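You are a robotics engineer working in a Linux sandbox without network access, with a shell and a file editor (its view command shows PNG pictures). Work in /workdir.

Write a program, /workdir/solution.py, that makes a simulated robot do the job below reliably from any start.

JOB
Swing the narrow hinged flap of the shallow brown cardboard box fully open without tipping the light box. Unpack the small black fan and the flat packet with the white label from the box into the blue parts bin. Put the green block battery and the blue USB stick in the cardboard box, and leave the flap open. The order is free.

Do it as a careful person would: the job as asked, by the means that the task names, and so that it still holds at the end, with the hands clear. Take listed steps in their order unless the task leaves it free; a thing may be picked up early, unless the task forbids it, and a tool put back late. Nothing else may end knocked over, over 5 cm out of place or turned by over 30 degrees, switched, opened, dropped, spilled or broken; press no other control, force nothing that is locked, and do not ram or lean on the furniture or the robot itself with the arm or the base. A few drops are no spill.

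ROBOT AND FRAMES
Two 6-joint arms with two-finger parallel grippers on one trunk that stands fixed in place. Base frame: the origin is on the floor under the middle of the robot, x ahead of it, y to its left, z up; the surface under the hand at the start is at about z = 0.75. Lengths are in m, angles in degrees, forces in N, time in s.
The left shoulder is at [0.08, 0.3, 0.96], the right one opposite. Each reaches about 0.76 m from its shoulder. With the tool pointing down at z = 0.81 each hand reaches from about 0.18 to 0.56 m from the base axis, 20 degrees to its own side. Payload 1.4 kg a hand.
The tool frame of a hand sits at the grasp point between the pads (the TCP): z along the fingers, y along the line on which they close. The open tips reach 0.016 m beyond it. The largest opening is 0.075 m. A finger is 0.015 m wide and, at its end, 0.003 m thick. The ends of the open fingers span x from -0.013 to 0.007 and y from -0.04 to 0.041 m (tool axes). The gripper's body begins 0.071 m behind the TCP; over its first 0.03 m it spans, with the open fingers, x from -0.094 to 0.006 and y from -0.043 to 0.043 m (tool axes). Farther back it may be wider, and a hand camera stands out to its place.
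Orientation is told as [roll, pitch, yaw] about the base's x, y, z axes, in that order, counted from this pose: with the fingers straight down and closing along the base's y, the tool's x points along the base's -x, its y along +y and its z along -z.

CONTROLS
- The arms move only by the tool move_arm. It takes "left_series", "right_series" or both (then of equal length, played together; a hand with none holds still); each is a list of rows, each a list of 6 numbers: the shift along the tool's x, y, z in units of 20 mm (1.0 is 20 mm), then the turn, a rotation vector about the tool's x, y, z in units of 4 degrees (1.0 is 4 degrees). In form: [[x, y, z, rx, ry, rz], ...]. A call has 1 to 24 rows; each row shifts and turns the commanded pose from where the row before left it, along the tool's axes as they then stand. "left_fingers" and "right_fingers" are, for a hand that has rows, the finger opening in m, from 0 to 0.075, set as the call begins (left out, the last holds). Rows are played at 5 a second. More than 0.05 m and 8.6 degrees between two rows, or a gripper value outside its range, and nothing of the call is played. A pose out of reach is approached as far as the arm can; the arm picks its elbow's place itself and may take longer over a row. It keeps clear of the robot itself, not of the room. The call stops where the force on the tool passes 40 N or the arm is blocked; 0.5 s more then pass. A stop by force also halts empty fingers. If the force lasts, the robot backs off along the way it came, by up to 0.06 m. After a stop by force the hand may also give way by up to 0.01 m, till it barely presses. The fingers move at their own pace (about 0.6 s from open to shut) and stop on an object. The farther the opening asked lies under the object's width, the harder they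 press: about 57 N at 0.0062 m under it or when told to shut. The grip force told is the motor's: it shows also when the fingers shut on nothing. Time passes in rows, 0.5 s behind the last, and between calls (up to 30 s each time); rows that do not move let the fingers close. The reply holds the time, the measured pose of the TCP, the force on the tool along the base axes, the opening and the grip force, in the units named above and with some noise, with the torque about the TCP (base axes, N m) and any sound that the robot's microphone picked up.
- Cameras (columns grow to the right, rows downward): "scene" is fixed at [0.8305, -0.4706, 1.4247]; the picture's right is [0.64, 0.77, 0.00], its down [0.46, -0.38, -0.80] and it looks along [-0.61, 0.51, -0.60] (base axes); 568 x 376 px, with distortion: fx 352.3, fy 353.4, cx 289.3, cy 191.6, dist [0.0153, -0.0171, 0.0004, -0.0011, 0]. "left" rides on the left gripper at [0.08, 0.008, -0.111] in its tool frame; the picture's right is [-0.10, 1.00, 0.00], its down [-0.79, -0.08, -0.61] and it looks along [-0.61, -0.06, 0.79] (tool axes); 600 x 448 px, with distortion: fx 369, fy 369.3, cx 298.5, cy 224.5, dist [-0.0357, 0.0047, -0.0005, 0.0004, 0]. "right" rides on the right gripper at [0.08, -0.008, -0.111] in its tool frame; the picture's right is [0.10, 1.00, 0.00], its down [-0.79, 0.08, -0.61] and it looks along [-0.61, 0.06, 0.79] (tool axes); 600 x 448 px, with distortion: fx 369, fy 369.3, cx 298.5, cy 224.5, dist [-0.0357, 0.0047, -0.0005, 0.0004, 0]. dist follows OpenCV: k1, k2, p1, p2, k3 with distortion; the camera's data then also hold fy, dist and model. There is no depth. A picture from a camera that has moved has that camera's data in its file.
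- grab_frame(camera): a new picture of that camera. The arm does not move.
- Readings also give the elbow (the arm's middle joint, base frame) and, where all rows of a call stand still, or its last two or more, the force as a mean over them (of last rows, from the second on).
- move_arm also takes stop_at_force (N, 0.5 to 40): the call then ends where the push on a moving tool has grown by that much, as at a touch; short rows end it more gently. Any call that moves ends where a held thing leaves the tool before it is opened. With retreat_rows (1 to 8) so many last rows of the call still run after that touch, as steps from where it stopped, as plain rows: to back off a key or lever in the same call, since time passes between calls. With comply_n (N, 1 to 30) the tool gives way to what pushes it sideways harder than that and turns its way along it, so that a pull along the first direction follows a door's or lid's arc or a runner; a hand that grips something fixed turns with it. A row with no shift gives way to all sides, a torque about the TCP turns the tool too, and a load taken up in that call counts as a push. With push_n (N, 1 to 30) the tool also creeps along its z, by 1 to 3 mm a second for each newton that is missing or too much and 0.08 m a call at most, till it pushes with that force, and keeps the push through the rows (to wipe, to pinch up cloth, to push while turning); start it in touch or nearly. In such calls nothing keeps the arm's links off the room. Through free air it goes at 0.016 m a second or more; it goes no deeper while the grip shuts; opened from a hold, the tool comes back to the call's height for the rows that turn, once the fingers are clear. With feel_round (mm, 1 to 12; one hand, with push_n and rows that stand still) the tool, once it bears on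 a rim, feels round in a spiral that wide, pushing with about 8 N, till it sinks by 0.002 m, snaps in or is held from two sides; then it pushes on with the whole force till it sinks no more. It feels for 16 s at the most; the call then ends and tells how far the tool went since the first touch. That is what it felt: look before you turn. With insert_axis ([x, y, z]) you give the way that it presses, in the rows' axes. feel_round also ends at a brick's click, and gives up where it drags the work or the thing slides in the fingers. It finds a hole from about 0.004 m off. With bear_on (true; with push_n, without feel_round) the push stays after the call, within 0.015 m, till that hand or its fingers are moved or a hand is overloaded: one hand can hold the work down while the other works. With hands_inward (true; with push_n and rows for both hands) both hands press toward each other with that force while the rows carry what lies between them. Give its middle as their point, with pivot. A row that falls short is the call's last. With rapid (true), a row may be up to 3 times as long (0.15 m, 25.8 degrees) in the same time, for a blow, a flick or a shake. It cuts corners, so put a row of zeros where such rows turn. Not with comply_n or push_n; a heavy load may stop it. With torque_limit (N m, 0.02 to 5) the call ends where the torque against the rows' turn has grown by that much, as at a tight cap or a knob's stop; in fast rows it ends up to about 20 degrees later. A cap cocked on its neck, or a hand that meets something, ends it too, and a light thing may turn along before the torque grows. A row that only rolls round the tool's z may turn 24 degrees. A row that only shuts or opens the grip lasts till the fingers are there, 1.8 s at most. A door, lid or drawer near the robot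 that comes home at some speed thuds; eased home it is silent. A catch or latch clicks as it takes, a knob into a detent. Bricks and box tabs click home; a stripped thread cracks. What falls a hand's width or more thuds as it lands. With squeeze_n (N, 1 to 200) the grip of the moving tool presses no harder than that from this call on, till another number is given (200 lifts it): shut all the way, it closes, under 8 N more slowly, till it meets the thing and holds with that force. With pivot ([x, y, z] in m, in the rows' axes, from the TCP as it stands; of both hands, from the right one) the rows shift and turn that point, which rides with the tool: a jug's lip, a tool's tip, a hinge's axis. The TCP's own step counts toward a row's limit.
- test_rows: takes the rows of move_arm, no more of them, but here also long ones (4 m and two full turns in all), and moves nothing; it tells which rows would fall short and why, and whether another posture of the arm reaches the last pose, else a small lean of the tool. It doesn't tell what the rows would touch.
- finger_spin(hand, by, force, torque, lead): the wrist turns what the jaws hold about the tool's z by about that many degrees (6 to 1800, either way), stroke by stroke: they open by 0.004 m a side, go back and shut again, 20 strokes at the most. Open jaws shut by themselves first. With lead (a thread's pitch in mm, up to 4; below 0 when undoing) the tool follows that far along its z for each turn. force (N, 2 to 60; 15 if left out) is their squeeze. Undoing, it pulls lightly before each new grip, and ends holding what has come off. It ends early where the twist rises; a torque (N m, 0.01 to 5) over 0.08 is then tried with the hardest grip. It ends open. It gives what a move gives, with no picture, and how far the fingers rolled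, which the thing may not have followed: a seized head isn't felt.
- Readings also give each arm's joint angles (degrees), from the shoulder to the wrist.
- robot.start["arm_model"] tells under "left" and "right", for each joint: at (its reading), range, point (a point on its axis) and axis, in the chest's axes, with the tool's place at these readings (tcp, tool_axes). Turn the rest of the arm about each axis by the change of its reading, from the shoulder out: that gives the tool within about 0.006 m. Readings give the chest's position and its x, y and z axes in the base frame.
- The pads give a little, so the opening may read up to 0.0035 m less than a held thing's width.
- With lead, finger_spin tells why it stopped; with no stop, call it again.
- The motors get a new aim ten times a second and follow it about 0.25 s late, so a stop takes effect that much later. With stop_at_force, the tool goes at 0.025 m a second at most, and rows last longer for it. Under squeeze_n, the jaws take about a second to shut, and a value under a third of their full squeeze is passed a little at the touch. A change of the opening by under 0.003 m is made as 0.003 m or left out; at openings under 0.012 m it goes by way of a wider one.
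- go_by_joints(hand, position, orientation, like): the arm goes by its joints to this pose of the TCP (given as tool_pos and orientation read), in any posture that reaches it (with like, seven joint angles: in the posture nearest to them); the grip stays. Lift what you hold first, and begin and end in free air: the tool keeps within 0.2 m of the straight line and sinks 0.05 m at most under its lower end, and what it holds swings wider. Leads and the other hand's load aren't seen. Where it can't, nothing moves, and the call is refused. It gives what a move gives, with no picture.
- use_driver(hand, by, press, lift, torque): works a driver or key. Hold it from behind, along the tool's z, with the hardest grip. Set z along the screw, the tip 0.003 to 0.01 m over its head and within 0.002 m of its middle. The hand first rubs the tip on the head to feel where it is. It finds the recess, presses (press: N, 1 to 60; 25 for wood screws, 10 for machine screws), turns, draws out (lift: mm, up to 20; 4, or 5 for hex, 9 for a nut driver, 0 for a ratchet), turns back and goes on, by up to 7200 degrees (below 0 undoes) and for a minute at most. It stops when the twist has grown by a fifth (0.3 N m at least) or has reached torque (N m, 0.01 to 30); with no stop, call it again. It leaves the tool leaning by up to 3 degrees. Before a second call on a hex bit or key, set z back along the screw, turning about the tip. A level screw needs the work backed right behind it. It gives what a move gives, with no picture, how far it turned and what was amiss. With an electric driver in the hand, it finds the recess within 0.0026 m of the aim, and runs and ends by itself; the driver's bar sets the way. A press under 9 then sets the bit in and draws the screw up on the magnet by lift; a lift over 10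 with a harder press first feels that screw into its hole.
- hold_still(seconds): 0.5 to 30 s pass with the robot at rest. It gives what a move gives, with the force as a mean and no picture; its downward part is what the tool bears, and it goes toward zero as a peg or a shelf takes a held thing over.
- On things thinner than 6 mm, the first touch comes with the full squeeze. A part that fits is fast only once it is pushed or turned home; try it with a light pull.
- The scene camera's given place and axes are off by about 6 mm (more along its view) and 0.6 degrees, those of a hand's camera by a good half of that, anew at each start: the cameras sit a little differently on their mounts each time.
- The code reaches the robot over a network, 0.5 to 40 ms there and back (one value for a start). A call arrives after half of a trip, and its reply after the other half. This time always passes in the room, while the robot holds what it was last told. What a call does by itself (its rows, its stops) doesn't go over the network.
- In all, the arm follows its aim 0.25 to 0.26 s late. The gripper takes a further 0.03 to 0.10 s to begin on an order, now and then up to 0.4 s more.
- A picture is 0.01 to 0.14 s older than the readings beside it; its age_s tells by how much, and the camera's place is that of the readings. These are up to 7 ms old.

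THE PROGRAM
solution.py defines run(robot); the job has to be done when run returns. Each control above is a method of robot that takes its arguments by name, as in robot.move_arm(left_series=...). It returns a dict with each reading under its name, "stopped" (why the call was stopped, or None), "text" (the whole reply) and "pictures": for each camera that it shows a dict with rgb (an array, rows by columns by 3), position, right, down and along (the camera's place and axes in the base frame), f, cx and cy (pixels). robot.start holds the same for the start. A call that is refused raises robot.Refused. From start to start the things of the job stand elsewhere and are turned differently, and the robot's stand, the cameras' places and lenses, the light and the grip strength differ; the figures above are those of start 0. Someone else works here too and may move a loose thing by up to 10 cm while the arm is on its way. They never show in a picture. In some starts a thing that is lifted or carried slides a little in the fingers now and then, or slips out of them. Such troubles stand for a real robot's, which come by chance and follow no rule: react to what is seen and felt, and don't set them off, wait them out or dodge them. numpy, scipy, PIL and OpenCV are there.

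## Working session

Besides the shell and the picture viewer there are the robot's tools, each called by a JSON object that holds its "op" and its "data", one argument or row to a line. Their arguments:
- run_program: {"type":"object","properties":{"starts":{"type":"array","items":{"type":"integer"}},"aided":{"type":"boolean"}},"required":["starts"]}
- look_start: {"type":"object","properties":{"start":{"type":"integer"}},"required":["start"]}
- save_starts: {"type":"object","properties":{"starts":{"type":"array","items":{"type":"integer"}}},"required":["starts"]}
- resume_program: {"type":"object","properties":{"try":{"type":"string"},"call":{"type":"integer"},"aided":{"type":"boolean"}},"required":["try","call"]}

Start 0 reads:
clock: 0.0
left_tool_pos: [0.3986, 0.2998, 0.8849]
left_orientation: [-0.6, -0.4, -0.1]
left_contact_force: [-0.4, 0.8, -1.0]
left_torque: [0.04, -0.01, 0.03]
left_grip_width: 0.0752
left_gripper_force: 0.1
left_joint angles: [-0.2, 26.7, 0.0, 93.2, 59.7, 89.4, -0.3]
left_elbow: [0.1992, 0.301, 1.1958]
right_tool_pos: [0.3085, -0.2989, 0.8868]
right_orientation: [0.4, -0.8, 0.3]
right_contact_force: [0.5, 0.0, 0.7]
right_torque: [0.02, -0.02, 0.01]
right_grip_width: 0.0752
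right_gripper_force: 0.1
right_joint angles: [0.0, 7.7, 0.0, 118.0, 53.5, 89.6, -0.3]
right_elbow: [0.115, -0.2998, 1.222]
chest position: [-0.0001, 0.0, 0.96]
chest axes: [[1.0, 0.0, 0.0], [0.0, 1.0, 0.0], [0.0, 0.0, 1.0]]
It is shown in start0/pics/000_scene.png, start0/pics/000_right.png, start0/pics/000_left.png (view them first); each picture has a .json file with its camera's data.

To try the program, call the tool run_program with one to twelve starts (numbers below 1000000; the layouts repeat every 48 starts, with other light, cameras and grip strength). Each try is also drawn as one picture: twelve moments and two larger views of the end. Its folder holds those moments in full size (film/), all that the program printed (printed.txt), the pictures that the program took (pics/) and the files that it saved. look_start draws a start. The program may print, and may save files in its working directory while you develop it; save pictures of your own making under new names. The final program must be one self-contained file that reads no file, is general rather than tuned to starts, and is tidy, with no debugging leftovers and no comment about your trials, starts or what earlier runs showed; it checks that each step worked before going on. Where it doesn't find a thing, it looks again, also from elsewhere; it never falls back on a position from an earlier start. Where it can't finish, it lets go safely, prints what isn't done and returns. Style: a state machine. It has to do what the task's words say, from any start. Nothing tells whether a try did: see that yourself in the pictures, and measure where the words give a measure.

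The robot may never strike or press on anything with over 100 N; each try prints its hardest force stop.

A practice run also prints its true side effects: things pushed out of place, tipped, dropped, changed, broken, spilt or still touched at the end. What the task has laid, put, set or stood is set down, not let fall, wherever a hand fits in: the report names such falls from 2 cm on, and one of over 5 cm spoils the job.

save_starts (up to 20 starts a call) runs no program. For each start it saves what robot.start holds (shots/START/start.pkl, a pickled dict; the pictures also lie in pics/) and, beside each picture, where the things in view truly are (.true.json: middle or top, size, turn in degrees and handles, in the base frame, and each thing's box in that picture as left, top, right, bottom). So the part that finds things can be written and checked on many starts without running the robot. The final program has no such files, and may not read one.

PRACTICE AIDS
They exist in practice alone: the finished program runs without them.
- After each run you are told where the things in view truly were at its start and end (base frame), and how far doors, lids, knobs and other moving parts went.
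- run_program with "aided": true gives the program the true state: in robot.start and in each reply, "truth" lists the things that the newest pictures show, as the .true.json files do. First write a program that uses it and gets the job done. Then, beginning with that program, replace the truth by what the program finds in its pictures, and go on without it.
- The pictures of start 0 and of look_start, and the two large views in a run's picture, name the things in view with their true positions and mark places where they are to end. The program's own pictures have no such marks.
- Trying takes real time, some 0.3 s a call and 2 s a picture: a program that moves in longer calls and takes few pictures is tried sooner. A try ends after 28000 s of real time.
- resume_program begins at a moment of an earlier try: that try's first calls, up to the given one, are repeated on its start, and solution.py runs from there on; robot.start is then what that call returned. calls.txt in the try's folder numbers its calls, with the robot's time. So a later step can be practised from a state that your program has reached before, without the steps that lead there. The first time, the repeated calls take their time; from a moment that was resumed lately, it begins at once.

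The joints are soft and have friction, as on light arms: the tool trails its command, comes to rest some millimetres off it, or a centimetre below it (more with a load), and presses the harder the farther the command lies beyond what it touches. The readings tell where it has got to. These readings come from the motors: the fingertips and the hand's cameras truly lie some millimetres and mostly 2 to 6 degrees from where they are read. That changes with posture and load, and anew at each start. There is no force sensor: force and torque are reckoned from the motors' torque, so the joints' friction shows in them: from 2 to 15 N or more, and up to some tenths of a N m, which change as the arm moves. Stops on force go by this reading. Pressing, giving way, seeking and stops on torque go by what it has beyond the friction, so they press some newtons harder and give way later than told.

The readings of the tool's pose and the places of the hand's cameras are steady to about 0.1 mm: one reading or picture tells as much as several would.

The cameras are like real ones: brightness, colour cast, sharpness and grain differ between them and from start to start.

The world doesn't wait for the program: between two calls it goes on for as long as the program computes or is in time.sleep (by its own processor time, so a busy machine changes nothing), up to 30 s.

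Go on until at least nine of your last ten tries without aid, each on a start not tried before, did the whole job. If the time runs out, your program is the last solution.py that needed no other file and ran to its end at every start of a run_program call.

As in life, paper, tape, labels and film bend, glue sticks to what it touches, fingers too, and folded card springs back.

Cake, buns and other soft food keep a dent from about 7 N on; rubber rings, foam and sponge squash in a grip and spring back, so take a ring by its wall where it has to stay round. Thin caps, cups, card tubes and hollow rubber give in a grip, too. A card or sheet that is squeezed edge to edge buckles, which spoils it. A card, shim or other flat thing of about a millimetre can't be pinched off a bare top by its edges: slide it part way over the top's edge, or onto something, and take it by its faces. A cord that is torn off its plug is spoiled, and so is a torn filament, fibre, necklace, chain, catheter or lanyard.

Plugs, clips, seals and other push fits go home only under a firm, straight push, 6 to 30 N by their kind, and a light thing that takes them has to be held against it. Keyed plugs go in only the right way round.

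```bash
cd /workdir; ls -laR . | head -50; cat start0/pics/*.json; nproc; free -g; python3 -V; pip list 2>/dev/null
```

```text
.:
total 16
drwxr-xr-x  4 agent agent 4096 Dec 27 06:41 .
drwxr-xr-x 22 root  root  4096 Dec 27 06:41 ..
drwxr-xr-x  2 agent agent 4096 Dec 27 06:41 pics
drwxr-xr-x  3 agent agent 4096 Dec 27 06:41 start0

./pics:
total 8
drwxr-xr-x 2 agent agent 4096 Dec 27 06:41 .
drwxr-xr-x 4 agent agent 4096 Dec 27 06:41 ..

./start0:
total 12
drwxr-xr-x 3 agent agent 4096 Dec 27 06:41 .
drwxr-xr-x 4 agent agent 4096 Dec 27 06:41 ..
drwxr-xr-x 2 agent agent 4096 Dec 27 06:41 pics

./start0/pics:
total 1012
drwxr-xr-x 2 agent agent   4096 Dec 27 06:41 .
drwxr-xr-x 3 agent agent   4096 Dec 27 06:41 ..
-rw-r--r-- 1 agent agent    277 Jan  1  1970 000_left.json
-rw-r--r-- 1 agent agent 329389 Jan  1  1970 000_left.png
-rw-r--r-- 1 agent agent    276 Jan  1  1970 000_right.json
-rw-r--r-- 1 agent agent 338722 Jan  1  1970 000_right.png
-rw-r--r-- 1 agent agent    277 Jan  1  1970 000_scene.json
-rw-r--r-- 1 agent agent 341498 Jan  1  1970 000_scene.png
{"position": [0.3185, 0.3083, 0.9957], "right": [0.0998, 0.995, -0.0087], "down": [0.7814, -0.0729, 0.6198], "along": [0.616, -0.0686, -0.7847], "f": 369.0, "cx": 298.5, "cy": 224.5, "fy": 369.3, "dist": [-0.0357, 0.0047, -0.0005, 0.0004, 0], "model": "radial", "age_s": 0.027}{"position": [0.2268, -0.3076, 0.997], "right": [-0.1016, 0.9948, 0.0056], "down": [0.7773, 0.0759, 0.6245], "along": [0.6208, 0.0678, -0.781], "f": 369.0, "cx": 298.5, "cy": 224.5, "fy": 369.3, "dist": [-0.0357, 0.0047, -0.0005, 0.0004, 0], "model": "radial", "age_s": 0.032}{"position": [0.8305, -0.4706, 1.4247], "right": [0.6376, 0.7704, 0.0], "down": [0.4643, -0.3843, -0.7979], "along": [-0.6147, 0.5088, -0.6027], "f": 352.3, "cx": 289.3,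 "cy": 191.6, "fy": 353.4, "dist": [0.0153, -0.0171, 0.0004, -0.0011, 0], "model": "radial", "age_s": 0.053}2
               total        used        free      shared  buff/cache   available
Mem:               3           0           3           0           0           3
Swap:              0           0           0
Python 3.13.15
```

View /workdir/start0/pics/000_scene.png

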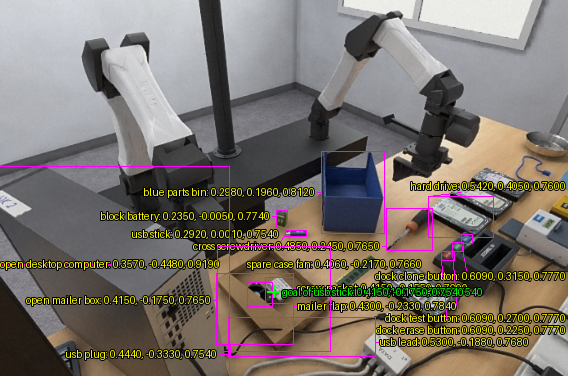

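View /workdir/start0/pics/000_left.png

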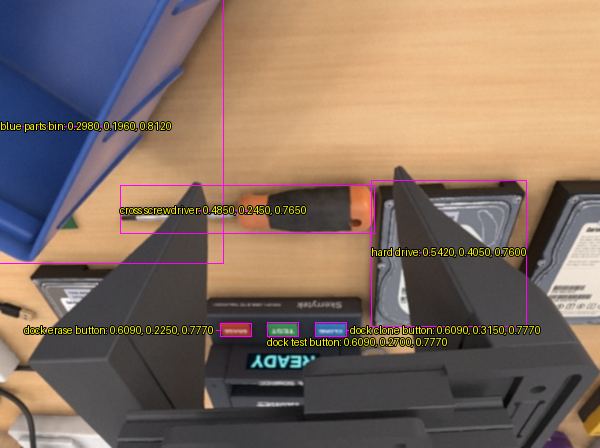

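View /workdir/start0/pics/000_right.png

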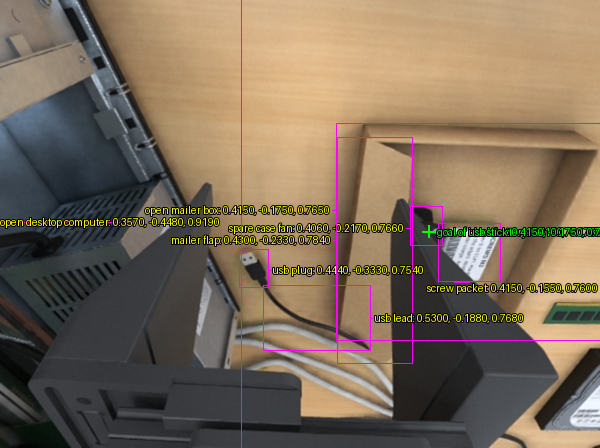

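{"op": "save_starts", "data": {
  "starts": [0,1,2,3,4,5,6,7,8,9,10,11,12,13,14,15,16,17,18,19]
}}

```text
shots/0: start.pkl, pics/000_scene.true.json, pics/000_right.true.json, pics/000_left.true.json
shots/1: start.pkl, pics/000_scene.true.json, pics/000_right.true.json, pics/000_left.true.json
shots/2: start.pkl, pics/000_scene.true.json, pics/000_right.true.json, pics/000_left.true.json
shots/3: start.pkl, pics/000_scene.true.json, pics/000_right.true.json, pics/000_left.true.json
shots/4: start.pkl, pics/000_scene.true.json, pics/000_right.true.json, pics/000_left.true.json
shots/5: start.pkl, pics/000_scene.true.json, pics/000_right.true.json, pics/000_left.true.json
shots/6: start.pkl, pics/000_scene.true.json, pics/000_right.true.json, pics/000_left.true.json
shots/7: start.pkl, pics/000_scene.true.json, pics/000_right.true.json, pics/000_left.true.json
shots/8: start.pkl, pics/000_scene.true.json, pics/000_right.true.json, pics/000_left.true.json
shots/9: start.pkl, pics/000_scene.true.json, pics/000_right.true.json, pics/000_left.true.json
shots/10: start.pkl, pics/000_scene.true.json, pics/000_right.true.json, pics/000_left.true.json
shots/11: start.pkl, pics/000_scene.true.json, pics/000_right.true.json, pics/000_left.true.json
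shots/12: start.pkl, pics/000_scene.true.json, pics/000_right.true.json, pics/000_left.true.json
shots/13: start.pkl, pics/000_scene.true.json, pics/000_right.true.json, pics/000_left.true.json
shots/14: start.pkl, pics/000_scene.true.json, pics/000_right.true.json, pics/000_left.true.json
shots/15: start.pkl, pics/000_scene.true.json, pics/000_right.true.json, pics/000_left.true.json
shots/16: start.pkl, pics/000_scene.true.json, pics/000_right.true.json, pics/000_left.true.json
shots/17: start.pkl, pics/000_scene.true.json, pics/000_right.true.json, pics/000_left.true.json
shots/18: start.pkl, pics/000_scene.true.json, pics/000_right.true.json, pics/000_left.true.json
start 19: the simulator could not run this start; take another
```

```bash
cd /workdir; ls -R shots | head -30; python3 -c "
import numpy, scipy, cv2, PIL; print(numpy.__version__, scipy.__version__, cv2.__version__, PIL.__version__)"; python3 -c "import torch" ; python3 -c "import sklearn"; python3 -c "import matplotlib"; which gcc g++ cc
```

```text
shots:
0
1
10
11
12
13
14
15
16
17
18
2
3
4
5
6
7
8
9

shots/0:
pics
start.pkl

shots/0/pics:
000_left.json
000_left.png
000_left.true.json
000_right.json
2.3.5 1.16.1 4.12.0 12.3.0Traceback (most recent call last):
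  File "<string>", line 1, in <module>
    import torch
ModuleNotFoundError: No module named 'torch'
Traceback (most recent call last):
  File "<string>", line 1, in <module>
    import sklearn
ModuleNotFoundError: No module named 'sklearn'
Traceback (most recent call last):
  File "<string>", line 1, in <module>
    import matplotlib
ModuleNotFoundError: No module named 'matplotlib'
which: no gcc in (/usr/local/sbin:/usr/local/bin:/usr/sbin:/usr/bin:/sbin:/bin)
which: no g++ in (/usr/local/sbin:/usr/local/bin:/usr/sbin:/usr/bin:/sbin:/bin)
which: no cc in (/usr/local/sbin:/usr/local/bin:/usr/sbin:/usr/bin:/sbin:/bin)
```

{"op": "save_starts", "data": {
  "starts": [20,21,22,23,24,25,26,27,28,29,30,31,32,33,34,35,36,37,38,39]
}}

```text
shots/20: start.pkl, pics/000_scene.true.json, pics/000_right.true.json, pics/000_left.true.json
shots/21: start.pkl, pics/000_scene.true.json, pics/000_right.true.json, pics/000_left.true.json
shots/22: start.pkl, pics/000_scene.true.json, pics/000_right.true.json, pics/000_left.true.json
shots/23: start.pkl, pics/000_scene.true.json, pics/000_right.true.json, pics/000_left.true.json
shots/24: start.pkl, pics/000_scene.true.json, pics/000_right.true.json, pics/000_left.true.json
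shots/25: start.pkl, pics/000_scene.true.json, pics/000_right.true.json, pics/000_left.true.json
shots/26: start.pkl, pics/000_scene.true.json, pics/000_right.true.json, pics/000_left.true.json
shots/27: start.pkl, pics/000_scene.true.json, pics/000_right.true.json, pics/000_left.true.json
shots/28: start.pkl, pics/000_scene.true.json, pics/000_right.true.json, pics/000_left.true.json
shots/29: start.pkl, pics/000_scene.true.json, pics/000_right.true.json, pics/000_left.true.json
shots/30: start.pkl, pics/000_scene.true.json, pics/000_right.true.json, pics/000_left.true.json
shots/31: start.pkl, pics/000_scene.true.json, pics/000_right.true.json, pics/000_left.true.json
shots/32: start.pkl, pics/000_scene.true.json, pics/000_right.true.json, pics/000_left.true.json
shots/33: start.pkl, pics/000_scene.true.json, pics/000_right.true.json, pics/000_left.true.json
start 34: the simulator could not run this start; take another
shots/35: start.pkl, pics/000_scene.true.json, pics/000_right.true.json, pics/000_left.true.json
shots/36: start.pkl, pics/000_scene.true.json, pics/000_right.true.json, pics/000_left.true.json
shots/37: start.pkl, pics/000_scene.true.json, pics/000_right.true.json, pics/000_left.true.json
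shots/38: start.pkl, pics/000_scene.true.json, pics/000_right.true.json, pics/000_left.true.json
shots/39: start.pkl, pics/000_scene.true.json, pics/000_right.true.json, pics/000_left.true.json
```

```bash
cd /workdir; cat shots/0/pics/000_scene.true.json; echo; python3 -c "
import pickle
s=pickle.load(open('shots/0/start.pkl','rb'))
for k,v in s.items():
    if k=='pictures':
        for c,p in v.items(): print(c,{a:(b.shape if a=='rgb' else b) for a,b in p.items()})
    else: print(k,':',v)
"
```

```text
{"time_s": 0.0, "things": [{"name": "mailer flap", "centre": [0.43, -0.233, 0.784], "moves": "turns", "axis": [-1.0, -0.03, 0.0], "pivot": [0.418, -0.254, 0.779], "now": 190.0, "shut_open": [190.0, 0.0], "box": [216, 273, 293, 344]}, {"name": "spare case fan", "centre": [0.406, -0.217, 0.766], "size": [0.06, 0.06, 0.025], "yaw": -88.0, "tilt": 0, "foot_top_z": [0.754, 0.779], "box": [247, 282, 272, 306]}, {"name": "blue parts bin", "centre": [0.298, 0.196, 0.812], "size": [0.15, 0.235, 0.125], "yaw": -133.0, "tilt": 0, "foot_top_z": [0.75, 0.875], "handles": [[0.214, 0.274, 0.815]], "box": [321, 151, 384, 233]}, {"name": "screw packet", "centre": [0.415, -0.155, 0.76], "size": [0.055, 0.045, 0.012], "yaw": 0.0, "tilt": 0, "foot_top_z": [0.754, 0.766], "box": [265, 277, 293, 303]}, {"name": "block battery", "centre": [0.235, -0.005, 0.774], "size": [0.026, 0.018, 0.048], "yaw": 28.0, "tilt": 0, "foot_top_z": [0.75, 0.798], "box": [276, 210, 287, 227]}, {"name": "open mailer box", "top": [0.415, -0.175, 0.754], "size": [0.14, 0.196], "yaw": -90.0}, {"name": "usb stick", "centre": [0.292, 0.001, 0.754], "size": [0.058, 0.018, 0.009], "yaw": -129.0, "tilt": 0, "foot_top_z": [0.75, 0.759], "box": [285, 230, 306, 236]}, {"name": "cross screwdriver", "centre": [0.485, 0.245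, 0.765], "size": [0.204, 0.034, 0.031], "yaw": -86.0, "tilt": 0, "foot_top_z": [0.75, 0.781], "handles": [[0.481, 0.301, 0.765]], "box": [386, 208, 432, 250]}, {"name": "open desktop computer", "centre": [0.357, -0.448, 0.919], "size": [0.401, 0.338, 0.102], "yaw": -161.0, "tilt": 90, "foot_top_z": [0.75, 1.088], "box": [-2, 166, 229, 385]}, {"name": "usb plug", "centre": [0.444, -0.333, 0.754], "size": [0.031, 0.014, 0.008], "yaw": -155.0, "tilt": 0, "foot_top_z": [0.75, 0.758], "box": [223, 345, 230, 354]}, {"name": "open mailer box", "centre": [0.415, -0.175, 0.765], "size": [0.155, 0.21, 0.03], "yaw": -88.0, "tilt": 0, "foot_top_z": [0.75, 0.78], "box": [217, 246, 330, 351]}, {"name": "hard drive", "centre": [0.542, 0.405, 0.76], "size": [0.102, 0.147, 0.02], "yaw": -89.0, "tilt": 0, "foot_top_z": [0.75, 0.77], "box": [428, 196, 493, 237]}, {"name": "dock clone button", "centre": [0.609, 0.315, 0.777], "handles": [[0.609, 0.315, 0.778]], "moves": "slides", "axis": [0.0, 0.0, -1.0], "now": -0.0, "shut_open": [0.0, 0.002], "box": [461, 234, 472, 243]}, {"name": "dock test button", "centre": [0.609, 0.27, 0.777], "handles": [[0.609, 0.27, 0.778]], "moves": "slides", "axis": [0.0, 0.0, -1.0], "now": -0.0, "shut_open": [0.0, 0.002], "box": [452, 242, 463, 251]}, {"name": "dock erase button", "centre": [0.609, 0.225, 0.777], "handles": [[0.609, 0.225, 0.778]], "moves": "slides", "axis": [0.0, 0.0, -1.0], "now": -0.0, "shut_open": [0.0, 0.002], "box": [441, 251, 454, 260]}, {"name": "usb lead", "centre": [0.53, -0.188, 0.768], "corners": [[0.6, -0.04, 0.754], [0.6, -0.04, 0.754], [0.467, -0.322, 0.754], [0.471, -0.321, 0.753]], "top_z": 0.788, "box": [228, 317, 375, 356]}]}
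stopped : None
text : clock: 0.0
left_tool_pos: [0.3986, 0.2998, 0.8849]
left_orientation: [-0.6, -0.4, -0.1]
left_contact_force: [-0.4, 0.8, -1.0]
left_torque: [0.04, -0.01, 0.03]
left_grip_width: 0.0752
left_gripper_force: 0.1
left_joint angles: [-0.2, 26.7, 0.0, 93.2, 59.7, 89.4, -0.3]
left_elbow: [0.1992, 0.301, 1.1958]
right_tool_pos: [0.3085, -0.2989, 0.8868]
right_orientation: [0.4, -0.8, 0.3]
right_contact_force: [0.5, 0.0, 0.7]
right_torque: [0.02, -0.02, 0.01]
right_grip_width: 0.0752
right_gripper_force: 0.1
right_joint angles: [0.0, 7.7, 0.0, 118.0, 53.5, 89.6, -0.3]
right_elbow: [0.115, -0.2998, 1.222]
chest position: [-0.0001, 0.0, 0.96]
chest axes: [[1.0, 0.0, 0.0], [0.0, 1.0, 0.0], [0.0, 0.0, 1.0]]
clock : 0.0
left_tool_pos : [0.3986, 0.2998, 0.8849]
left_orientation : [-0.6, -0.4, -0.1]
left_contact_force : [-0.4, 0.8, -1.0]
left_torque : [0.04, -0.01, 0.03]
left_grip_width : 0.0752
left_gripper_force : 0.1
left_joint angles : [-0.2, 26.7, 0.0, 93.2, 59.7, 89.4, -0.3]
left_elbow : [0.1992, 0.301, 1.1958]
right_tool_pos : [0.3085, -0.2989, 0.8868]
right_orientation : [0.4, -0.8, 0.3]
right_contact_force : [0.5, 0.0, 0.7]
right_torque : [0.02, -0.02, 0.01]
right_grip_width : 0.0752
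right_gripper_force : 0.1
right_joint angles : [0.0, 7.7, 0.0, 118.0, 53.5, 89.6, -0.3]
right_elbow : [0.115, -0.2998, 1.222]
chest position : [-0.0001, 0.0, 0.96]
chest axes : [[1.0, 0.0, 0.0], [0.0, 1.0, 0.0], [0.0, 0.0, 1.0]]
scene {'position': array([ 0.8305, -0.4706,  1.4247]), 'right': array([0.6376, 0.7704, 0.    ]), 'down': array([ 0.4643, -0.3843, -0.7979]), 'along': array([-0.6147,  0.5088, -0.6027]), 'f': 352.3, 'cx': 289.3, 'cy': 191.6, 'fy': 353.4, 'dist': array([ 0.0153, -0.0171,  0.0004, -0.0011,  0.    ]), 'model': 'radial', 'age_s': 0.053, 'rgb': (376, 568, 3)}
right {'position': array([ 0.2268, -0.3076,  0.997 ]), 'right': array([-0.1016,  0.9948,  0.0056]), 'down': array([0.7773, 0.0759, 0.6245]), 'along': array([ 0.6208,  0.0678, -0.781 ]), 'f': 369.0, 'cx': 298.5, 'cy': 224.5, 'fy': 369.3, 'dist': array([-0.0357,  0.0047, -0.0005,  0.0004,  0.    ]), 'model': 'radial', 'age_s': 0.032, 'rgb': (448, 600, 3)}
left {'position': array([0.3185, 0.3083, 0.9957]), 'right': array([ 0.0998,  0.995 , -0.0087]), 'down': array([ 0.7814, -0.0729,  0.6198]), 'along': array([ 0.616 , -0.0686, -0.7847]), 'f': 369.0, 'cx': 298.5, 'cy': 224.5, 'fy': 369.3, 'dist': array([-0.0357,  0.0047, -0.0005,  0.0004,  0.    ]), 'model': 'radial', 'age_s': 0.027, 'rgb': (448, 600, 3)}
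arm_model : {'left': {'at': [-0.22, 26.74, 0.0, 93.2, 59.68, 89.44, -0.32], 'range': [[-148.0, 173.0], [-88.0, 118.0], [0.0, 0.0], [2.0, 175.0], [-88.0, 88.0], [2.0, 178.0], [-118.0, 118.0]], 'point': [[0.06, 0.3, -0.0409], [0.08, 0.3001, 0.0], [0.08, 0.3001, 0.0], [0.1988, 0.3005, 0.2358], [0.4411, 0.3014, 0.1655], [0.481, 0.3016, 0.0917], [0.4418, 0.3011, 0.0562]], 'axis': [[0.0, 0.0, -1.0], [-0.0039, 1.0, 0.0], [0.0, 0.0, 0.0], [-0.0039, 1.0, 0.0], [-0.0039, 1.0, 0.0], [1.0, 0.0039, 0.0067], [-0.0067, 0.0097, 0.9999]], 'slides': [False, False, False, False, False, False, False], 'tcp': [0.3987, 0.2999, -0.0751], 'tool_axes': [[-1.0, 0.0018, -0.0067], [0.0018, 1.0, -0.0097], [0.0067, -0.0097, -0.9999]]}, 'right': {'at': [-0.01, 7.68, 0.0, 118.01, 53.55, 89.58, -0.27], 'range': [[-148.0, 173.0], [-88.0, 118.0], [0.0, 0.0], [2.0, 175.0], [-88.0, 88.0], [2.0, 178.0], [-118.0, 118.0]], 'point': [[0.06, -0.3, -0.0409], [0.08, -0.3, 0.0], [0.08, -0.3, 0.0], [0.1153, -0.3, 0.2616], [0.3493, -0.3, 0.1674], [0.3897, -0.3001, 0.094], [0.3507, -0.2998, 0.0581]], 'axis': [[0.0, 0.0, 1.0], [0.0002, 1.0, 0.0], [0.0, 0.0, 0.0], [0.0002, 1.0, 0.0], [0.0002, 1.0, 0.0], [-0.9999, 0.0002, -0.0133], [0.0133, 0.0073, -0.9999]], 'slides': [False, False, False, False, False, False, False], 'tcp': [0.3085, -0.299, -0.0734], 'tool_axes': [[-0.9999, -0.0045, -0.0133], [-0.0046, 1.0, 0.0073], [0.0133, 0.0073, -0.9999]]}}
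```

{"op": "save_starts", "data": {
  "starts": [40,41,42,43,44,45,46,47,67,82]
}}

```text
shots/40: start.pkl, pics/000_scene.true.json, pics/000_right.true.json, pics/000_left.true.json
shots/41: start.pkl, pics/000_scene.true.json, pics/000_right.true.json, pics/000_left.true.json
shots/42: start.pkl, pics/000_scene.true.json, pics/000_right.true.json, pics/000_left.true.json
shots/43: start.pkl, pics/000_scene.true.json, pics/000_right.true.json, pics/000_left.true.json
shots/44: start.pkl, pics/000_scene.true.json, pics/000_right.true.json, pics/000_left.true.json
shots/45: start.pkl, pics/000_scene.true.json, pics/000_right.true.json, pics/000_left.true.json
shots/46: start.pkl, pics/000_scene.true.json, pics/000_right.true.json, pics/000_left.true.json
shots/47: start.pkl, pics/000_scene.true.json, pics/000_right.true.json, pics/000_left.true.json
start 67: the simulator could not run this start; take another
start 82: the simulator could not run this start; take another
```

```bash
cd /workdir; mkdir -p dev; cat > dev/summ.py <<'E'
import json,glob,pickle,os
ss=sorted(int(os.path.basename(d)) for d in glob.glob('shots/*'))
for s in ss:
    T={}
    for c in ['scene','left','right']:
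        for t in json.load(open(f'shots/{s}/pics/000_{c}.true.json'))['things']:
            if 'top' in t: T[t['name']+'_top']=t
            else: T[t['name']]=t
    st=pickle.load(open(f'shots/{s}/start.pkl','rb'))
    print('==',s,'L',st['left_tool_pos'],'R',st['right_tool_pos'],'cam',st['scene']['position'],st['scene']['along'],st['scene']['rgb'].shape,st['scene']['f'])
    for n in ['open mailer box','mailer flap','spare case fan','screw packet','blue parts bin','block battery','usb stick','open desktop computer']:
        t=T.get(n)
        if t is None: print('   ',n,'MISSING');continue
        print('   ',n,{k:v for k,v in t.items() if k not in('name','box','handles','moves')})
E
python3 dev/summ.py | head -120
```

```text
Traceback (most recent call last):
  File "/workdir/dev/summ.py", line 10, in <module>
    print('==',s,'L',st['left_tool_pos'],'R',st['right_tool_pos'],'cam',st['scene']['position'],st['scene']['along'],st['scene']['rgb'].shape,st['scene']['f'])
                                                                        ~~^^^^^^^^^
KeyError: 'scene'
```

```bash
cd /workdir; sed -i "s/st\['scene'\]/st['pictures']['scene']/g" dev/summ.py; python3 dev/summ.py | head -130
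```

```text
== 0 L [0.3986, 0.2998, 0.8849] R [0.3085, -0.2989, 0.8868] cam [ 0.8305 -0.4706  1.4247] [-0.6147  0.5088 -0.6027] (376, 568, 3) 352.3
    open mailer box {'centre': [0.415, -0.175, 0.765], 'size': [0.155, 0.21, 0.03], 'yaw': -88.0, 'tilt': 0, 'foot_top_z': [0.75, 0.78]}
    mailer flap {'centre': [0.43, -0.233, 0.784], 'axis': [-1.0, -0.03, 0.0], 'pivot': [0.418, -0.254, 0.779], 'now': 190.0, 'shut_open': [190.0, 0.0]}
    spare case fan {'centre': [0.406, -0.217, 0.766], 'size': [0.06, 0.06, 0.025], 'yaw': -88.0, 'tilt': 0, 'foot_top_z': [0.754, 0.779]}
    screw packet {'centre': [0.415, -0.155, 0.76], 'size': [0.055, 0.045, 0.012], 'yaw': 0.0, 'tilt': 0, 'foot_top_z': [0.754, 0.766]}
    blue parts bin {'centre': [0.298, 0.196, 0.812], 'size': [0.15, 0.235, 0.125], 'yaw': -133.0, 'tilt': 0, 'foot_top_z': [0.75, 0.875]}
    block battery {'centre': [0.235, -0.005, 0.774], 'size': [0.026, 0.018, 0.048], 'yaw': 28.0, 'tilt': 0, 'foot_top_z': [0.75, 0.798]}
    usb stick {'centre': [0.292, 0.001, 0.754], 'size': [0.058, 0.018, 0.009], 'yaw': -129.0, 'tilt': 0, 'foot_top_z': [0.75, 0.759]}
    open desktop computer {'centre': [0.357, -0.448, 0.919], 'size': [0.401, 0.338, 0.102], 'yaw': -161.0, 'tilt': 90, 'foot_top_z': [0.75, 1.088]}
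== 1 L [0.3983, 0.2995, 0.8851] R [0.397, -0.3017, 0.8856] cam [ 0.8055 -0.2949  1.6313] [-0.5278  0.3322 -0.7817] (376, 568, 3) 337.1
    open mailer box {'centre': [0.465, -0.175, 0.765], 'size': [0.155, 0.21, 0.03], 'yaw': -88.0, 'tilt': 0, 'foot_top_z': [0.75, 0.78]}
    mailer flap {'centre': [0.48, -0.233, 0.784], 'axis': [-1.0, -0.03, 0.0], 'pivot': [0.468, -0.254, 0.779], 'now': 190.0, 'shut_open': [190.0, 0.0]}
    spare case fan {'centre': [0.456, -0.217, 0.766], 'size': [0.06, 0.06, 0.025], 'yaw': -88.0, 'tilt': 0, 'foot_top_z': [0.754, 0.779]}
    screw packet {'centre': [0.465, -0.155, 0.76], 'size': [0.055, 0.045, 0.012], 'yaw': 0.0, 'tilt': 0, 'foot_top_z': [0.754, 0.766]}
    blue parts bin {'centre': [0.354, 0.259, 0.812], 'size': [0.15, 0.235, 0.125], 'yaw': -104.0, 'tilt': 0, 'foot_top_z': [0.75, 0.875]}
    block battery {'centre': [0.394, 0.018, 0.774], 'size': [0.026, 0.018, 0.048], 'yaw': 56.0, 'tilt': 0, 'foot_top_z': [0.75, 0.798]}
    usb stick {'centre': [0.45, 0.006, 0.754], 'size': [0.058, 0.018, 0.009], 'yaw': 86.0, 'tilt': 0, 'foot_top_z': [0.75, 0.759]}
    open desktop computer {'centre': [0.407, -0.448, 0.919], 'size': [0.401, 0.338, 0.102], 'yaw': -161.0, 'tilt': 90, 'foot_top_z': [0.75, 1.088]}
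== 2 L [0.3061, 0.3004, 0.8859] R [0.398, -0.3008, 0.885] cam [ 1.0083 -0.234   1.6159] [-0.5588  0.2587 -0.7879] (376, 568, 3) 387.1
    open mailer box {'centre': [0.615, -0.175, 0.765], 'size': [0.155, 0.21, 0.03], 'yaw': -88.0, 'tilt': 0, 'foot_top_z': [0.75, 0.78]}
    mailer flap {'centre': [0.63, -0.233, 0.784], 'axis': [-1.0, -0.03, 0.0], 'pivot': [0.618, -0.254, 0.779], 'now': 190.0, 'shut_open': [190.0, 0.0]}
    spare case fan {'centre': [0.606, -0.217, 0.766], 'size': [0.06, 0.06, 0.025], 'yaw': -88.0, 'tilt': 0, 'foot_top_z': [0.754, 0.779]}
    screw packet {'centre': [0.615, -0.155, 0.76], 'size': [0.055, 0.045, 0.012], 'yaw': 0.0, 'tilt': 0, 'foot_top_z': [0.754, 0.766]}
    blue parts bin {'centre': [0.488, 0.271, 0.812], 'size': [0.15, 0.235, 0.125], 'yaw': -86.0, 'tilt': 0, 'foot_top_z': [0.75, 0.875]}
    block battery {'centre': [0.465, 0.032, 0.774], 'size': [0.026, 0.018, 0.048], 'yaw': 12.0, 'tilt': 0, 'foot_top_z': [0.75, 0.798]}
    usb stick {'centre': [0.578, 0.039, 0.754], 'size': [0.058, 0.018, 0.009], 'yaw': -149.0, 'tilt': 0, 'foot_top_z': [0.75, 0.759]}
    open desktop computer {'centre': [0.557, -0.448, 0.919], 'size': [0.401, 0.338, 0.102], 'yaw': -161.0, 'tilt': 90, 'foot_top_z': [0.75, 1.088]}
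== 3 L [0.3991, 0.3007, 0.8851] R [0.2177, -0.7186, 0.8881] cam [0.8513 0.7141 1.7711] [-0.4232 -0.6195 -0.6612] (376, 568, 3) 508.2
    open mailer box MISSING
    mailer flap {'centre': [0.21, -0.469, 0.784], 'axis': [-0.73, 0.68, 0.0], 'pivot': [0.187, -0.475, 0.779], 'now': 190.0, 'shut_open': [190.0, 0.0]}
    spare case fan {'centre': [0.204, -0.441, 0.766], 'size': [0.06, 0.06, 0.025], 'yaw': -133.0, 'tilt': 0, 'foot_top_z': [0.754, 0.779]}
    screw packet {'centre': [0.255, -0.403, 0.76], 'size': [0.055, 0.045, 0.012], 'yaw': -45.0, 'tilt': 0, 'foot_top_z': [0.754, 0.766]}
    blue parts bin {'centre': [0.528, -0.005, 0.812], 'size': [0.15, 0.235, 0.125], 'yaw': -22.0, 'tilt': 0, 'foot_top_z': [0.75, 0.875]}
    block battery {'centre': [0.296, -0.154, 0.774], 'size': [0.026, 0.018, 0.048], 'yaw': 63.0, 'tilt': 0, 'foot_top_z': [0.75, 0.798]}
    usb stick {'centre': [0.384, -0.285, 0.754], 'size': [0.058, 0.018, 0.009], 'yaw': 23.0, 'tilt': 0, 'foot_top_z': [0.75, 0.759]}
    open desktop computer MISSING
== 4 L [0.3934, 0.3019, 0.8907] R [0.3033, -0.3001, 0.8844] cam [ 0.6992 -0.4346  1.578 ] [-0.4124  0.5078 -0.7563] (376, 568, 3) 357.9
    open mailer box {'centre': [0.465, -0.125, 0.765], 'size': [0.155, 0.21, 0.03], 'yaw': -88.0, 'tilt': 0, 'foot_top_z': [0.75, 0.78]}
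    mailer flap {'centre': [0.48, -0.183, 0.784], 'axis': [-1.0, -0.03, 0.0], 'pivot': [0.468, -0.204, 0.779], 'now': 190.0, 'shut_open': [190.0, 0.0]}
    spare case fan {'centre': [0.456, -0.167, 0.766], 'size': [0.06, 0.06, 0.025], 'yaw': -88.0, 'tilt': 0, 'foot_top_z': [0.754, 0.779]}
    screw packet {'centre': [0.465, -0.105, 0.76], 'size': [0.055, 0.045, 0.012], 'yaw': 0.0, 'tilt': 0, 'foot_top_z': [0.754, 0.766]}
    blue parts bin {'centre': [0.379, 0.265, 0.812], 'size': [0.15, 0.235, 0.125], 'yaw': -164.0, 'tilt': 0, 'foot_top_z': [0.75, 0.875]}
    block battery {'centre': [0.307, 0.089, 0.774], 'size': [0.026, 0.018, 0.048], 'yaw': -86.0, 'tilt': 0, 'foot_top_z': [0.75, 0.798]}
    usb stick {'centre': [0.424, 0.061, 0.754], 'size': [0.058, 0.018, 0.009], 'yaw': 98.0, 'tilt': 0, 'foot_top_z': [0.75, 0.759]}
    open desktop computer {'centre': [0.407, -0.398, 0.919], 'size': [0.401, 0.338, 0.102], 'yaw': -161.0, 'tilt': 90, 'foot_top_z': [0.75, 1.088]}
== 5 L [0.3974, 0.3027, 0.8847] R [0.3047, -0.2969, 0.8841] cam [ 0.8833 -0.2211  1.613 ] [-0.538   0.2806 -0.7949] (376, 568, 3) 387.6
    open mailer box MISSING
    mailer flap {'centre': [0.53, -0.183, 0.784], 'axis': [-1.0, -0.03, 0.0], 'pivot': [0.518, -0.204, 0.779], 'now': 190.0, 'shut_open': [190.0, 0.0]}
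    spare case fan {'centre': [0.506, -0.167, 0.766], 'size': [0.06, 0.06, 0.025], 'yaw': -88.0, 'tilt': 0, 'foot_top_z': [0.754, 0.779]}
    screw packet {'centre': [0.515, -0.105, 0.76], 'size': [0.055, 0.045, 0.012], 'yaw': 0.0, 'tilt': 0, 'foot_top_z': [0.754, 0.766]}
    blue parts bin {'centre': [0.405, 0.292, 0.812], 'size': [0.15, 0.235, 0.125], 'yaw': -63.0, 'tilt': 0, 'foot_top_z': [0.75, 0.875]}
    block battery {'centre': [0.464, 0.095, 0.774], 'size': [0.026, 0.018, 0.048], 'yaw': 154.0, 'tilt': 0, 'foot_top_z': [0.75, 0.798]}
    usb stick {'centre': [0.413, 0.029, 0.754], 'size': [0.058, 0.018, 0.009], 'yaw': 74.0, 'tilt': 0, 'foot_top_z': [0.75, 0.759]}
    open desktop computer {'centre': [0.457, -0.398, 0.919], 'size': [0.401, 0.338, 0.102], 'yaw': -161.0, 'tilt': 90, 'foot_top_z': [0.75, 1.088]}
== 6 L [0.3979, 0.2974, 0.8851] R [0.1597, -0.5396, 0.8835] cam [0.9002 0.041  1.6667] [-0.5999 -0.1724 -0.7812] (376, 568, 3) 508.2
    open mailer box {'centre': [0.276, -0.453, 0.765], 'size': [0.155, 0.21, 0.03], 'yaw': -133.0, 'tilt': 0, 'foot_top_z': [0.75, 0.78]}
    mailer flap {'centre': [0.246, -0.504, 0.784], 'axis': [-0.73, 0.68, 0.0], 'pivot': [0.222, -0.51, 0.779], 'now': 190.0, 'shut_open': [190.0, 0.0]}
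    spare case fan {'centre': [0.24, -0.476, 0.766], 'size': [0.06, 0.06, 0.025], 'yaw': -133.0, 'tilt': 0, 'foot_top_z': [0.754, 0.779]}
    screw packet {'centre': [0.29, -0.438, 0.76], 'size': [0.055, 0.045, 0.012], 'yaw': -45.0, 'tilt': 0, 'foot_top_z': [0.754, 0.766]}
    blue parts bin {'centre': [0.498, -0.041, 0.812], 'size': [0.15, 0.235, 0.125], 'yaw': -41.0, 'tilt': 0, 'foot_top_z': [0.75, 0.875]}
    block battery {'centre': [0.346, -0.301, 0.774], 'size': [0.026, 0.018, 0.048], 'yaw': -34.0, 'tilt': 0, 'foot_top_z': [0.75, 0.798]}
    usb stick {'centre': [0.375, -0.237, 0.754], 'size': [0.058, 0.018, 0.009], 'yaw': -51.0, 'tilt': 0, 'foot_top_z': [0.75, 0.759]}
    open desktop computer {'centre': [0.041, -0.605, 0.919], 'size': [0.401, 0.338, 0.102], 'yaw': 154.0, 'tilt': 90, 'foot_top_z': [0.75, 1.088]}
== 7 L [0.3074, 0.2975, 0.886] R [0.3979, -0.2996, 0.8854] cam [ 0.9638 -0.3013  1.553 ] [-0.5667  0.3873 -0.7272] (376, 568, 3) 363.6
    open mailer box {'centre': [0.565, -0.125, 0.765], 'size': [0.155, 0.21, 0.03], 'yaw': -88.0, 'tilt': 0, 'foot_top_z': [0.75, 0.78]}
    mailer flap {'centre': [0.58, -0.183, 0.784], 'axis': [-1.0, -0.03, 0.0], 'pivot': [0.568, -0.204, 0.779], 'now': 190.0, 'shut_open': [190.0, 0.0]}
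    spare case fan {'centre': [0.556, -0.167, 0.766], 'size': [0.06, 0.06, 0.025], 'yaw': -88.0, 'tilt': 0, 'foot_top_z': [0.754, 0.779]}
    screw packet {'centre': [0.565, -0.105, 0.76], 'size': [0.055, 0.045, 0.012], 'yaw': 0.0, 'tilt': 0, 'foot_top_z': [0.754, 0.766]}
    blue parts bin {'centre': [0.483, 0.354, 0.812], 'size': [0.15, 0.235, 0.125], 'yaw': -164.0, 'tilt': 0, 'foot_top_z': [0.75, 0.875]}
    block battery {'centre': [0.393, 0.016, 0.774], 'size': [0.026, 0.018, 0.048], 'yaw': -5.0, 'tilt': 0, 'foot_top_z': [0.75, 0.798]}
    usb stick {'centre': [0.484, 0.018, 0.754], 'size': [0.058, 0.018, 0.009], 'yaw': 88.0, 'tilt': 0, 'foot_top_z': [0.75, 0.759]}
    open desktop computer {'centre': [0.507, -0.398, 0.919], 'size': [0.401, 0.338, 0.102], 'yaw': -161.0, 'tilt': 90, 'foot_top_z': [0.75, 1.088]}
== 8 L [0.3938, 0.2994, 0.8881] R [0.3979, -0.3008, 0.8851] cam [0.8676 0.0933 1.6361] [-0.6137 -0.1375 -0.7774] (376, 568, 3) 508.2
    open mailer box {'centre': [0.465, -0.175, 0.765], 'size': [0.155, 0.21, 0.03], 'yaw': -88.0, 'tilt': 0, 'foot_top_z': [0.75, 0.78]}
    mailer flap {'centre': [0.48, -0.233, 0.784], 'axis': [-1.0, -0.03, 0.0], 'pivot': [0.468, -0.254, 0.779], 'now': 190.0, 'shut_open': [190.0, 0.0]}
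    spare case fan {'centre': [0.456, -0.217, 0.766], 'size': [0.06, 0.06, 0.025], 'yaw': -88.0, 'tilt': 0, 'foot_top_z': [0.754, 0.779]}
    screw packet {'centre': [0.465, -0.155, 0.76], 'size': [0.055, 0.045, 0.012], 'yaw': 0.0, 'tilt': 0, 'foot_top_z': [0.754, 0.766]}
    blue parts bin {'centre': [0.326, 0.178, 0.812], 'size': [0.15, 0.235, 0.125], 'yaw': 165.0, 'tilt': 0, 'foot_top_z': [0.75, 0.875]}
    block battery {'centre': [0.305, -0.04, 0.774], 'size': [0.026, 0.018, 0.048], 'yaw': -116.0, 'tilt': 0, 'foot_top_z': [0.75, 0.798]}
    usb stick {'centre': [0.462, -0.033, 0.754], 'size': [0.058, 0.018, 0.009], 'yaw': 153.0, 'tilt': 0, 'foot_top_z': [0.75, 0.759]}
    open desktop computer {'centre': [0.407, -0.448, 0.919], 'size': [0.401, 0.338, 0.102], 'yaw': -161.0, 'tilt': 90, 'foot_top_z': [0.75, 1.088]}
== 9 L [0.3072, 0.298, 0.8863] R [0.3989, -0.2995, 0.8854] cam [0.9604 0.5261 1.4928] [-0.6232 -0.4922 -0.6077] (376, 568, 3) 508.2
    open mailer box {'centre': [0.565, -0.125, 0.765], 'size': [0.155, 0.21, 0.03], 'yaw': -88.0, 'tilt': 0, 'foot_top_z': [0.75, 0.78]}
    mailer flap {'centre': [0.58, -0.183, 0.784], 'axis': [-1.0, -0.03, 0.0], 'pivot': [0.568, -0.204, 0.779], 'now': 190.0, 'shut_open': [190.0, 0.0]}
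    spare case fan {'centre': [0.556, -0.167, 0.766], 'size': [0.06, 0.06, 0.025], 'yaw': -88.0, 'tilt': 0, 'foot_top_z': [0.754, 0.779]}
    screw packet {'centre': [0.565, -0.105, 0.76], 'size': [0.055, 0.045, 0.012], 'yaw': 0.0, 'tilt': 0, 'foot_top_z': [0.754, 0.766]}
    blue parts bin {'centre': [0.454, 0.307, 0.812], 'size': [0.15, 0.235, 0.125], 'yaw': -29.0, 'tilt': 0, 'foot_top_z': [0.75, 0.875]}
    block battery {'centre': [0.457, 0.122, 0.774], 'size': [0.026, 0.018, 0.048], 'yaw': 103.0, 'tilt': 0, 'foot_top_z': [0.75, 0.798]}
    usb stick {'centre': [0.516, 0.075, 0.754], 'size': [0.058, 0.018, 0.009], 'yaw': -129.0, 'tilt': 0, 'foot_top_z': [0.75, 0.759]}
    open desktop computer {'centre': [0.507, -0.398, 0.919], 'size': [0.401, 0.338, 0.102], 'yaw': -161.0, 'tilt': 90, 'foot_top_z': [0.75, 1.088]}
== 10 L [0.3981, 0.3001, 0.8851] R [0.2183, -0.7181, 0.8881] cam [0.7305 0.4387 1.5642] [-0.4536 -0.5844 -0.6729] (376, 568, 3) 486.2
    open mailer box MISSING
    mailer flap {'centre': [0.21, -0.469, 0.784], 'axis': [-0.73, 0.68, 0.0], 'pivot': [0.187, -0.475, 0.779], 'now': 190.0, 'shut_open': [190.0, 0.0]}
    spare case fan {'centre': [0.204, -0.441, 0.766], 'size': [0.06, 0.06, 0.025], 'yaw': -133.0, 'tilt': 0, 'foot_top_z': [0.754, 0.779]}
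    screw packet {'centre': [0.255, -0.403, 0.76], 'size': [0.055, 0.045, 0.012], 'yaw': -45.0, 'tilt': 0, 'foot_top_z': [0.754, 0.766]}
    blue parts bin {'centre': [0.477, -0.069, 0.812], 'size': [0.15, 0.235, 0.125], 'yaw': -27.0, 'tilt': 0, 'foot_top_z': [0.75, 0.875]}
    block battery {'centre': [0.334, -0.319, 0.774], 'size': [0.026, 0.018, 0.048], 'yaw': 65.0, 'tilt': 0, 'foot_top_z': [0.75, 0.798]}
    usb stick {'centre': [0.313, -0.226, 0.754], 'size': [0.058, 0.018, 0.009], 'yaw': -121.0, 'tilt': 0, 'foot_top_z': [0.75, 0.759]}
    open desktop computer MISSING
== 11 L [0.3981, 0.3004, 0.8856] R [0.3886, -0.2221, 0.8852] cam [ 0.88   -0.2424  1.6456] [-0.4756  0.3364 -0.8128] (376, 568, 3) 343.3
    open mailer box {'centre': [0.615, -0.075, 0.765], 'size': [0.155, 0.21, 0.03], 'yaw': -88.0, 'tilt': 0, 'foot_top_z': [0.75, 0.78]}
    mailer flap {'centre': [0.63, -0.133, 0.784], 'axis': [-1.0, -0.03, 0.0], 'pivot': [0.618, -0.154, 0.779], 'now': 190.0, 'shut_open': [190.0, 0.0]}
    spare case fan {'centre': [0.606, -0.117, 0.766], 'size': [0.06, 0.06, 0.025], 'yaw': -88.0, 'tilt': 0, 'foot_top_z': [0.754, 0.779]}
    screw packet {'centre': [0.615, -0.055, 0.76], 'size': [0.055, 0.045, 0.012], 'yaw': 0.0, 'tilt': 0, 'foot_top_z': [0.754, 0.766]}
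    blue parts bin {'centre': [0.502, 0.279, 0.812], 'size': [0.15, 0.235, 0.125], 'yaw': -108.0, 'tilt': 0, 'foot_top_z': [0.75, 0.875]}
    block battery {'centre': [0.559, 0.06, 0.774], 'size': [0.026, 0.018, 0.048], 'yaw': 62.0, 'tilt': 0, 'foot_top_z': [0.75, 0.798]}
    usb stick {'centre': [0.467, 0.079, 0.754], 'size': [0.058, 0.018, 0.009], 'yaw': -128.0, 'tilt': 0, 'foot_top_z': [0.75, 0.759]}
    open desktop computer {'centre': [0.557, -0.348, 0.919], 'size': [0.401, 0.338, 0.102], 'yaw': -161.0, 'tilt': 90, 'foot_top_z': [0.75, 1.088]}
== 12 L [0.3022, 0.3005, 0.891] R [0.3968, -0.298, 0.8847] cam [0.8731 0.3974 1.5888] [-0.5293 -0.4333 -0.7294] (376, 568, 3) 508.2
    open mailer box {'centre': [0.515, -0.175, 0.765], 'size': [0.155, 0.21, 0.03], 'yaw': -88.0, 'tilt': 0, 'foot_top_z': [0.75, 0.78]}
    mailer flap {'centre': [0.53, -0.233, 0.784], 'axis': [-1.0, -0.03, 0.0], 'pivot': [0.518, -0.254, 0.779], 'now': 190.0, 'shut_open': [190.0, 0.0]}
    spare case fan {'centre': [0.506, -0.217, 0.766], 'size': [0.06, 0.06, 0.025], 'yaw': -88.0, 'tilt': 0, 'foot_top_z': [0.754, 0.779]}
    screw packet {'centre': [0.515, -0.155, 0.76], 'size': [0.055, 0.045, 0.012], 'yaw': 0.0, 'tilt': 0, 'foot_top_z': [0.754, 0.766]}
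    blue parts bin {'centre': [0.453, 0.223, 0.812], 'size': [0.15, 0.235, 0.125], 'yaw': 173.0, 'tilt': 0, 'foot_top_z': [0.75, 0.875]}
    block battery {'centre': [0.424, 0.02, 0.774], 'size': [0.026, 0.018, 0.048], 'yaw': -115.0, 'tilt': 0, 'foot_top_z': [0.75, 0.798]}
    usb stick {'centre': [0.515, -0.02, 0.754], 'size': [0.058, 0.018, 0.009], 'yaw': 78.0, 'tilt': 0, 'foot_top_z': [0.75, 0.759]}
    open desktop computer {'centre': [0.457, -0.448, 0.919], 'size': [0.401, 0.338, 0.102], 'yaw': -161.0, 'tilt': 90, 'foot_top_z': [0.75, 1.088]}
== 13 L [0.3992, 0.3006, 0.8857] R [0.2178, -0.7183, 0.8876] cam [0.7665 0.4057 1.5772] [-0.5239 -0.5081 -0.6837] (376, 568, 3) 497.2
    open mailer box MISSING
    mailer flap {'centre': [0.21, -0.469, 0.784], 'axis': [-0.73, 0.68, 0.0], 'pivot': [0.187, -0.475, 0.779], 'now': 190.0, 'shut_open': [190.0, 0.0]}
    spare case fan {'centre': [0.204, -0.441, 0.766], 'size': [0.06, 0.06, 0.025], 'yaw': -133.0, 'tilt': 0, 'foot_top_z': [0.754, 0.779]}
    screw packet {'centre': [0.255, -0.403, 0.76], 'size': [0.055, 0.045, 0.012], 'yaw': -45.0, 'tilt': 0, 'foot_top_z': [0.754, 0.766]}
    blue parts bin {'centre': [0.478, -0.003, 0.812], 'size': [0.15, 0.235, 0.125], 'yaw': -130.0, 'tilt': 0, 'foot_top_z': [0.75, 0.875]}
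    block battery {'centre': [0.264, -0.247, 0.774], 'size': [0.026, 0.018, 0.048], 'yaw': 77.0, 'tilt': 0, 'foot_top_z': [0.75, 0.798]}
    usb stick {'centre': [0.327, -0.243, 0.754], 'size': [0.058, 0.018, 0.009], 'yaw': 49.0, 'tilt': 0, 'foot_top_z': [0.75, 0.759]}
    open desktop computer MISSING
== 14 L [0.3979, 0.3005, 0.886] R [0.2193, -0.7179, 0.8881] cam [0.3898 0.3748 1.7479] [-0.1469 -0.5728 -0.8064] (376, 568, 3) 508.2
    open mailer box MISSING
    mailer flap {'centre': [0.21, -0.469, 0.784], 'axis': [-0.73, 0.68, 0.0], 'pivot': [0.187, -0.475, 0.779], 'now': 190.0, 'shut_open': [190.0, 0.0]}
    spare case fan {'centre': [0.204, -0.441, 0.766], 'size': [0.06, 0.06, 0.025], 'yaw': -133.0, 'tilt': 0, 'foot_top_z': [0.754, 0.779]}Traceback (most recent call last):
  File "/workdir/dev/summ.py", line 14, in <module>
    print('   ',n,{k:v for k,v in t.items() if k not in('name','box','handles','moves')})
    ~~~~~^^^^^^^^^^^^^^^^^^^^^^^^^^^^^^^^^^^^^^^^^^^^^^^^^^^^^^^^^^^^^^^^^^^^^^^^^^^^^^^^
BrokenPipeError: [Errno 32] Broken pipe
```

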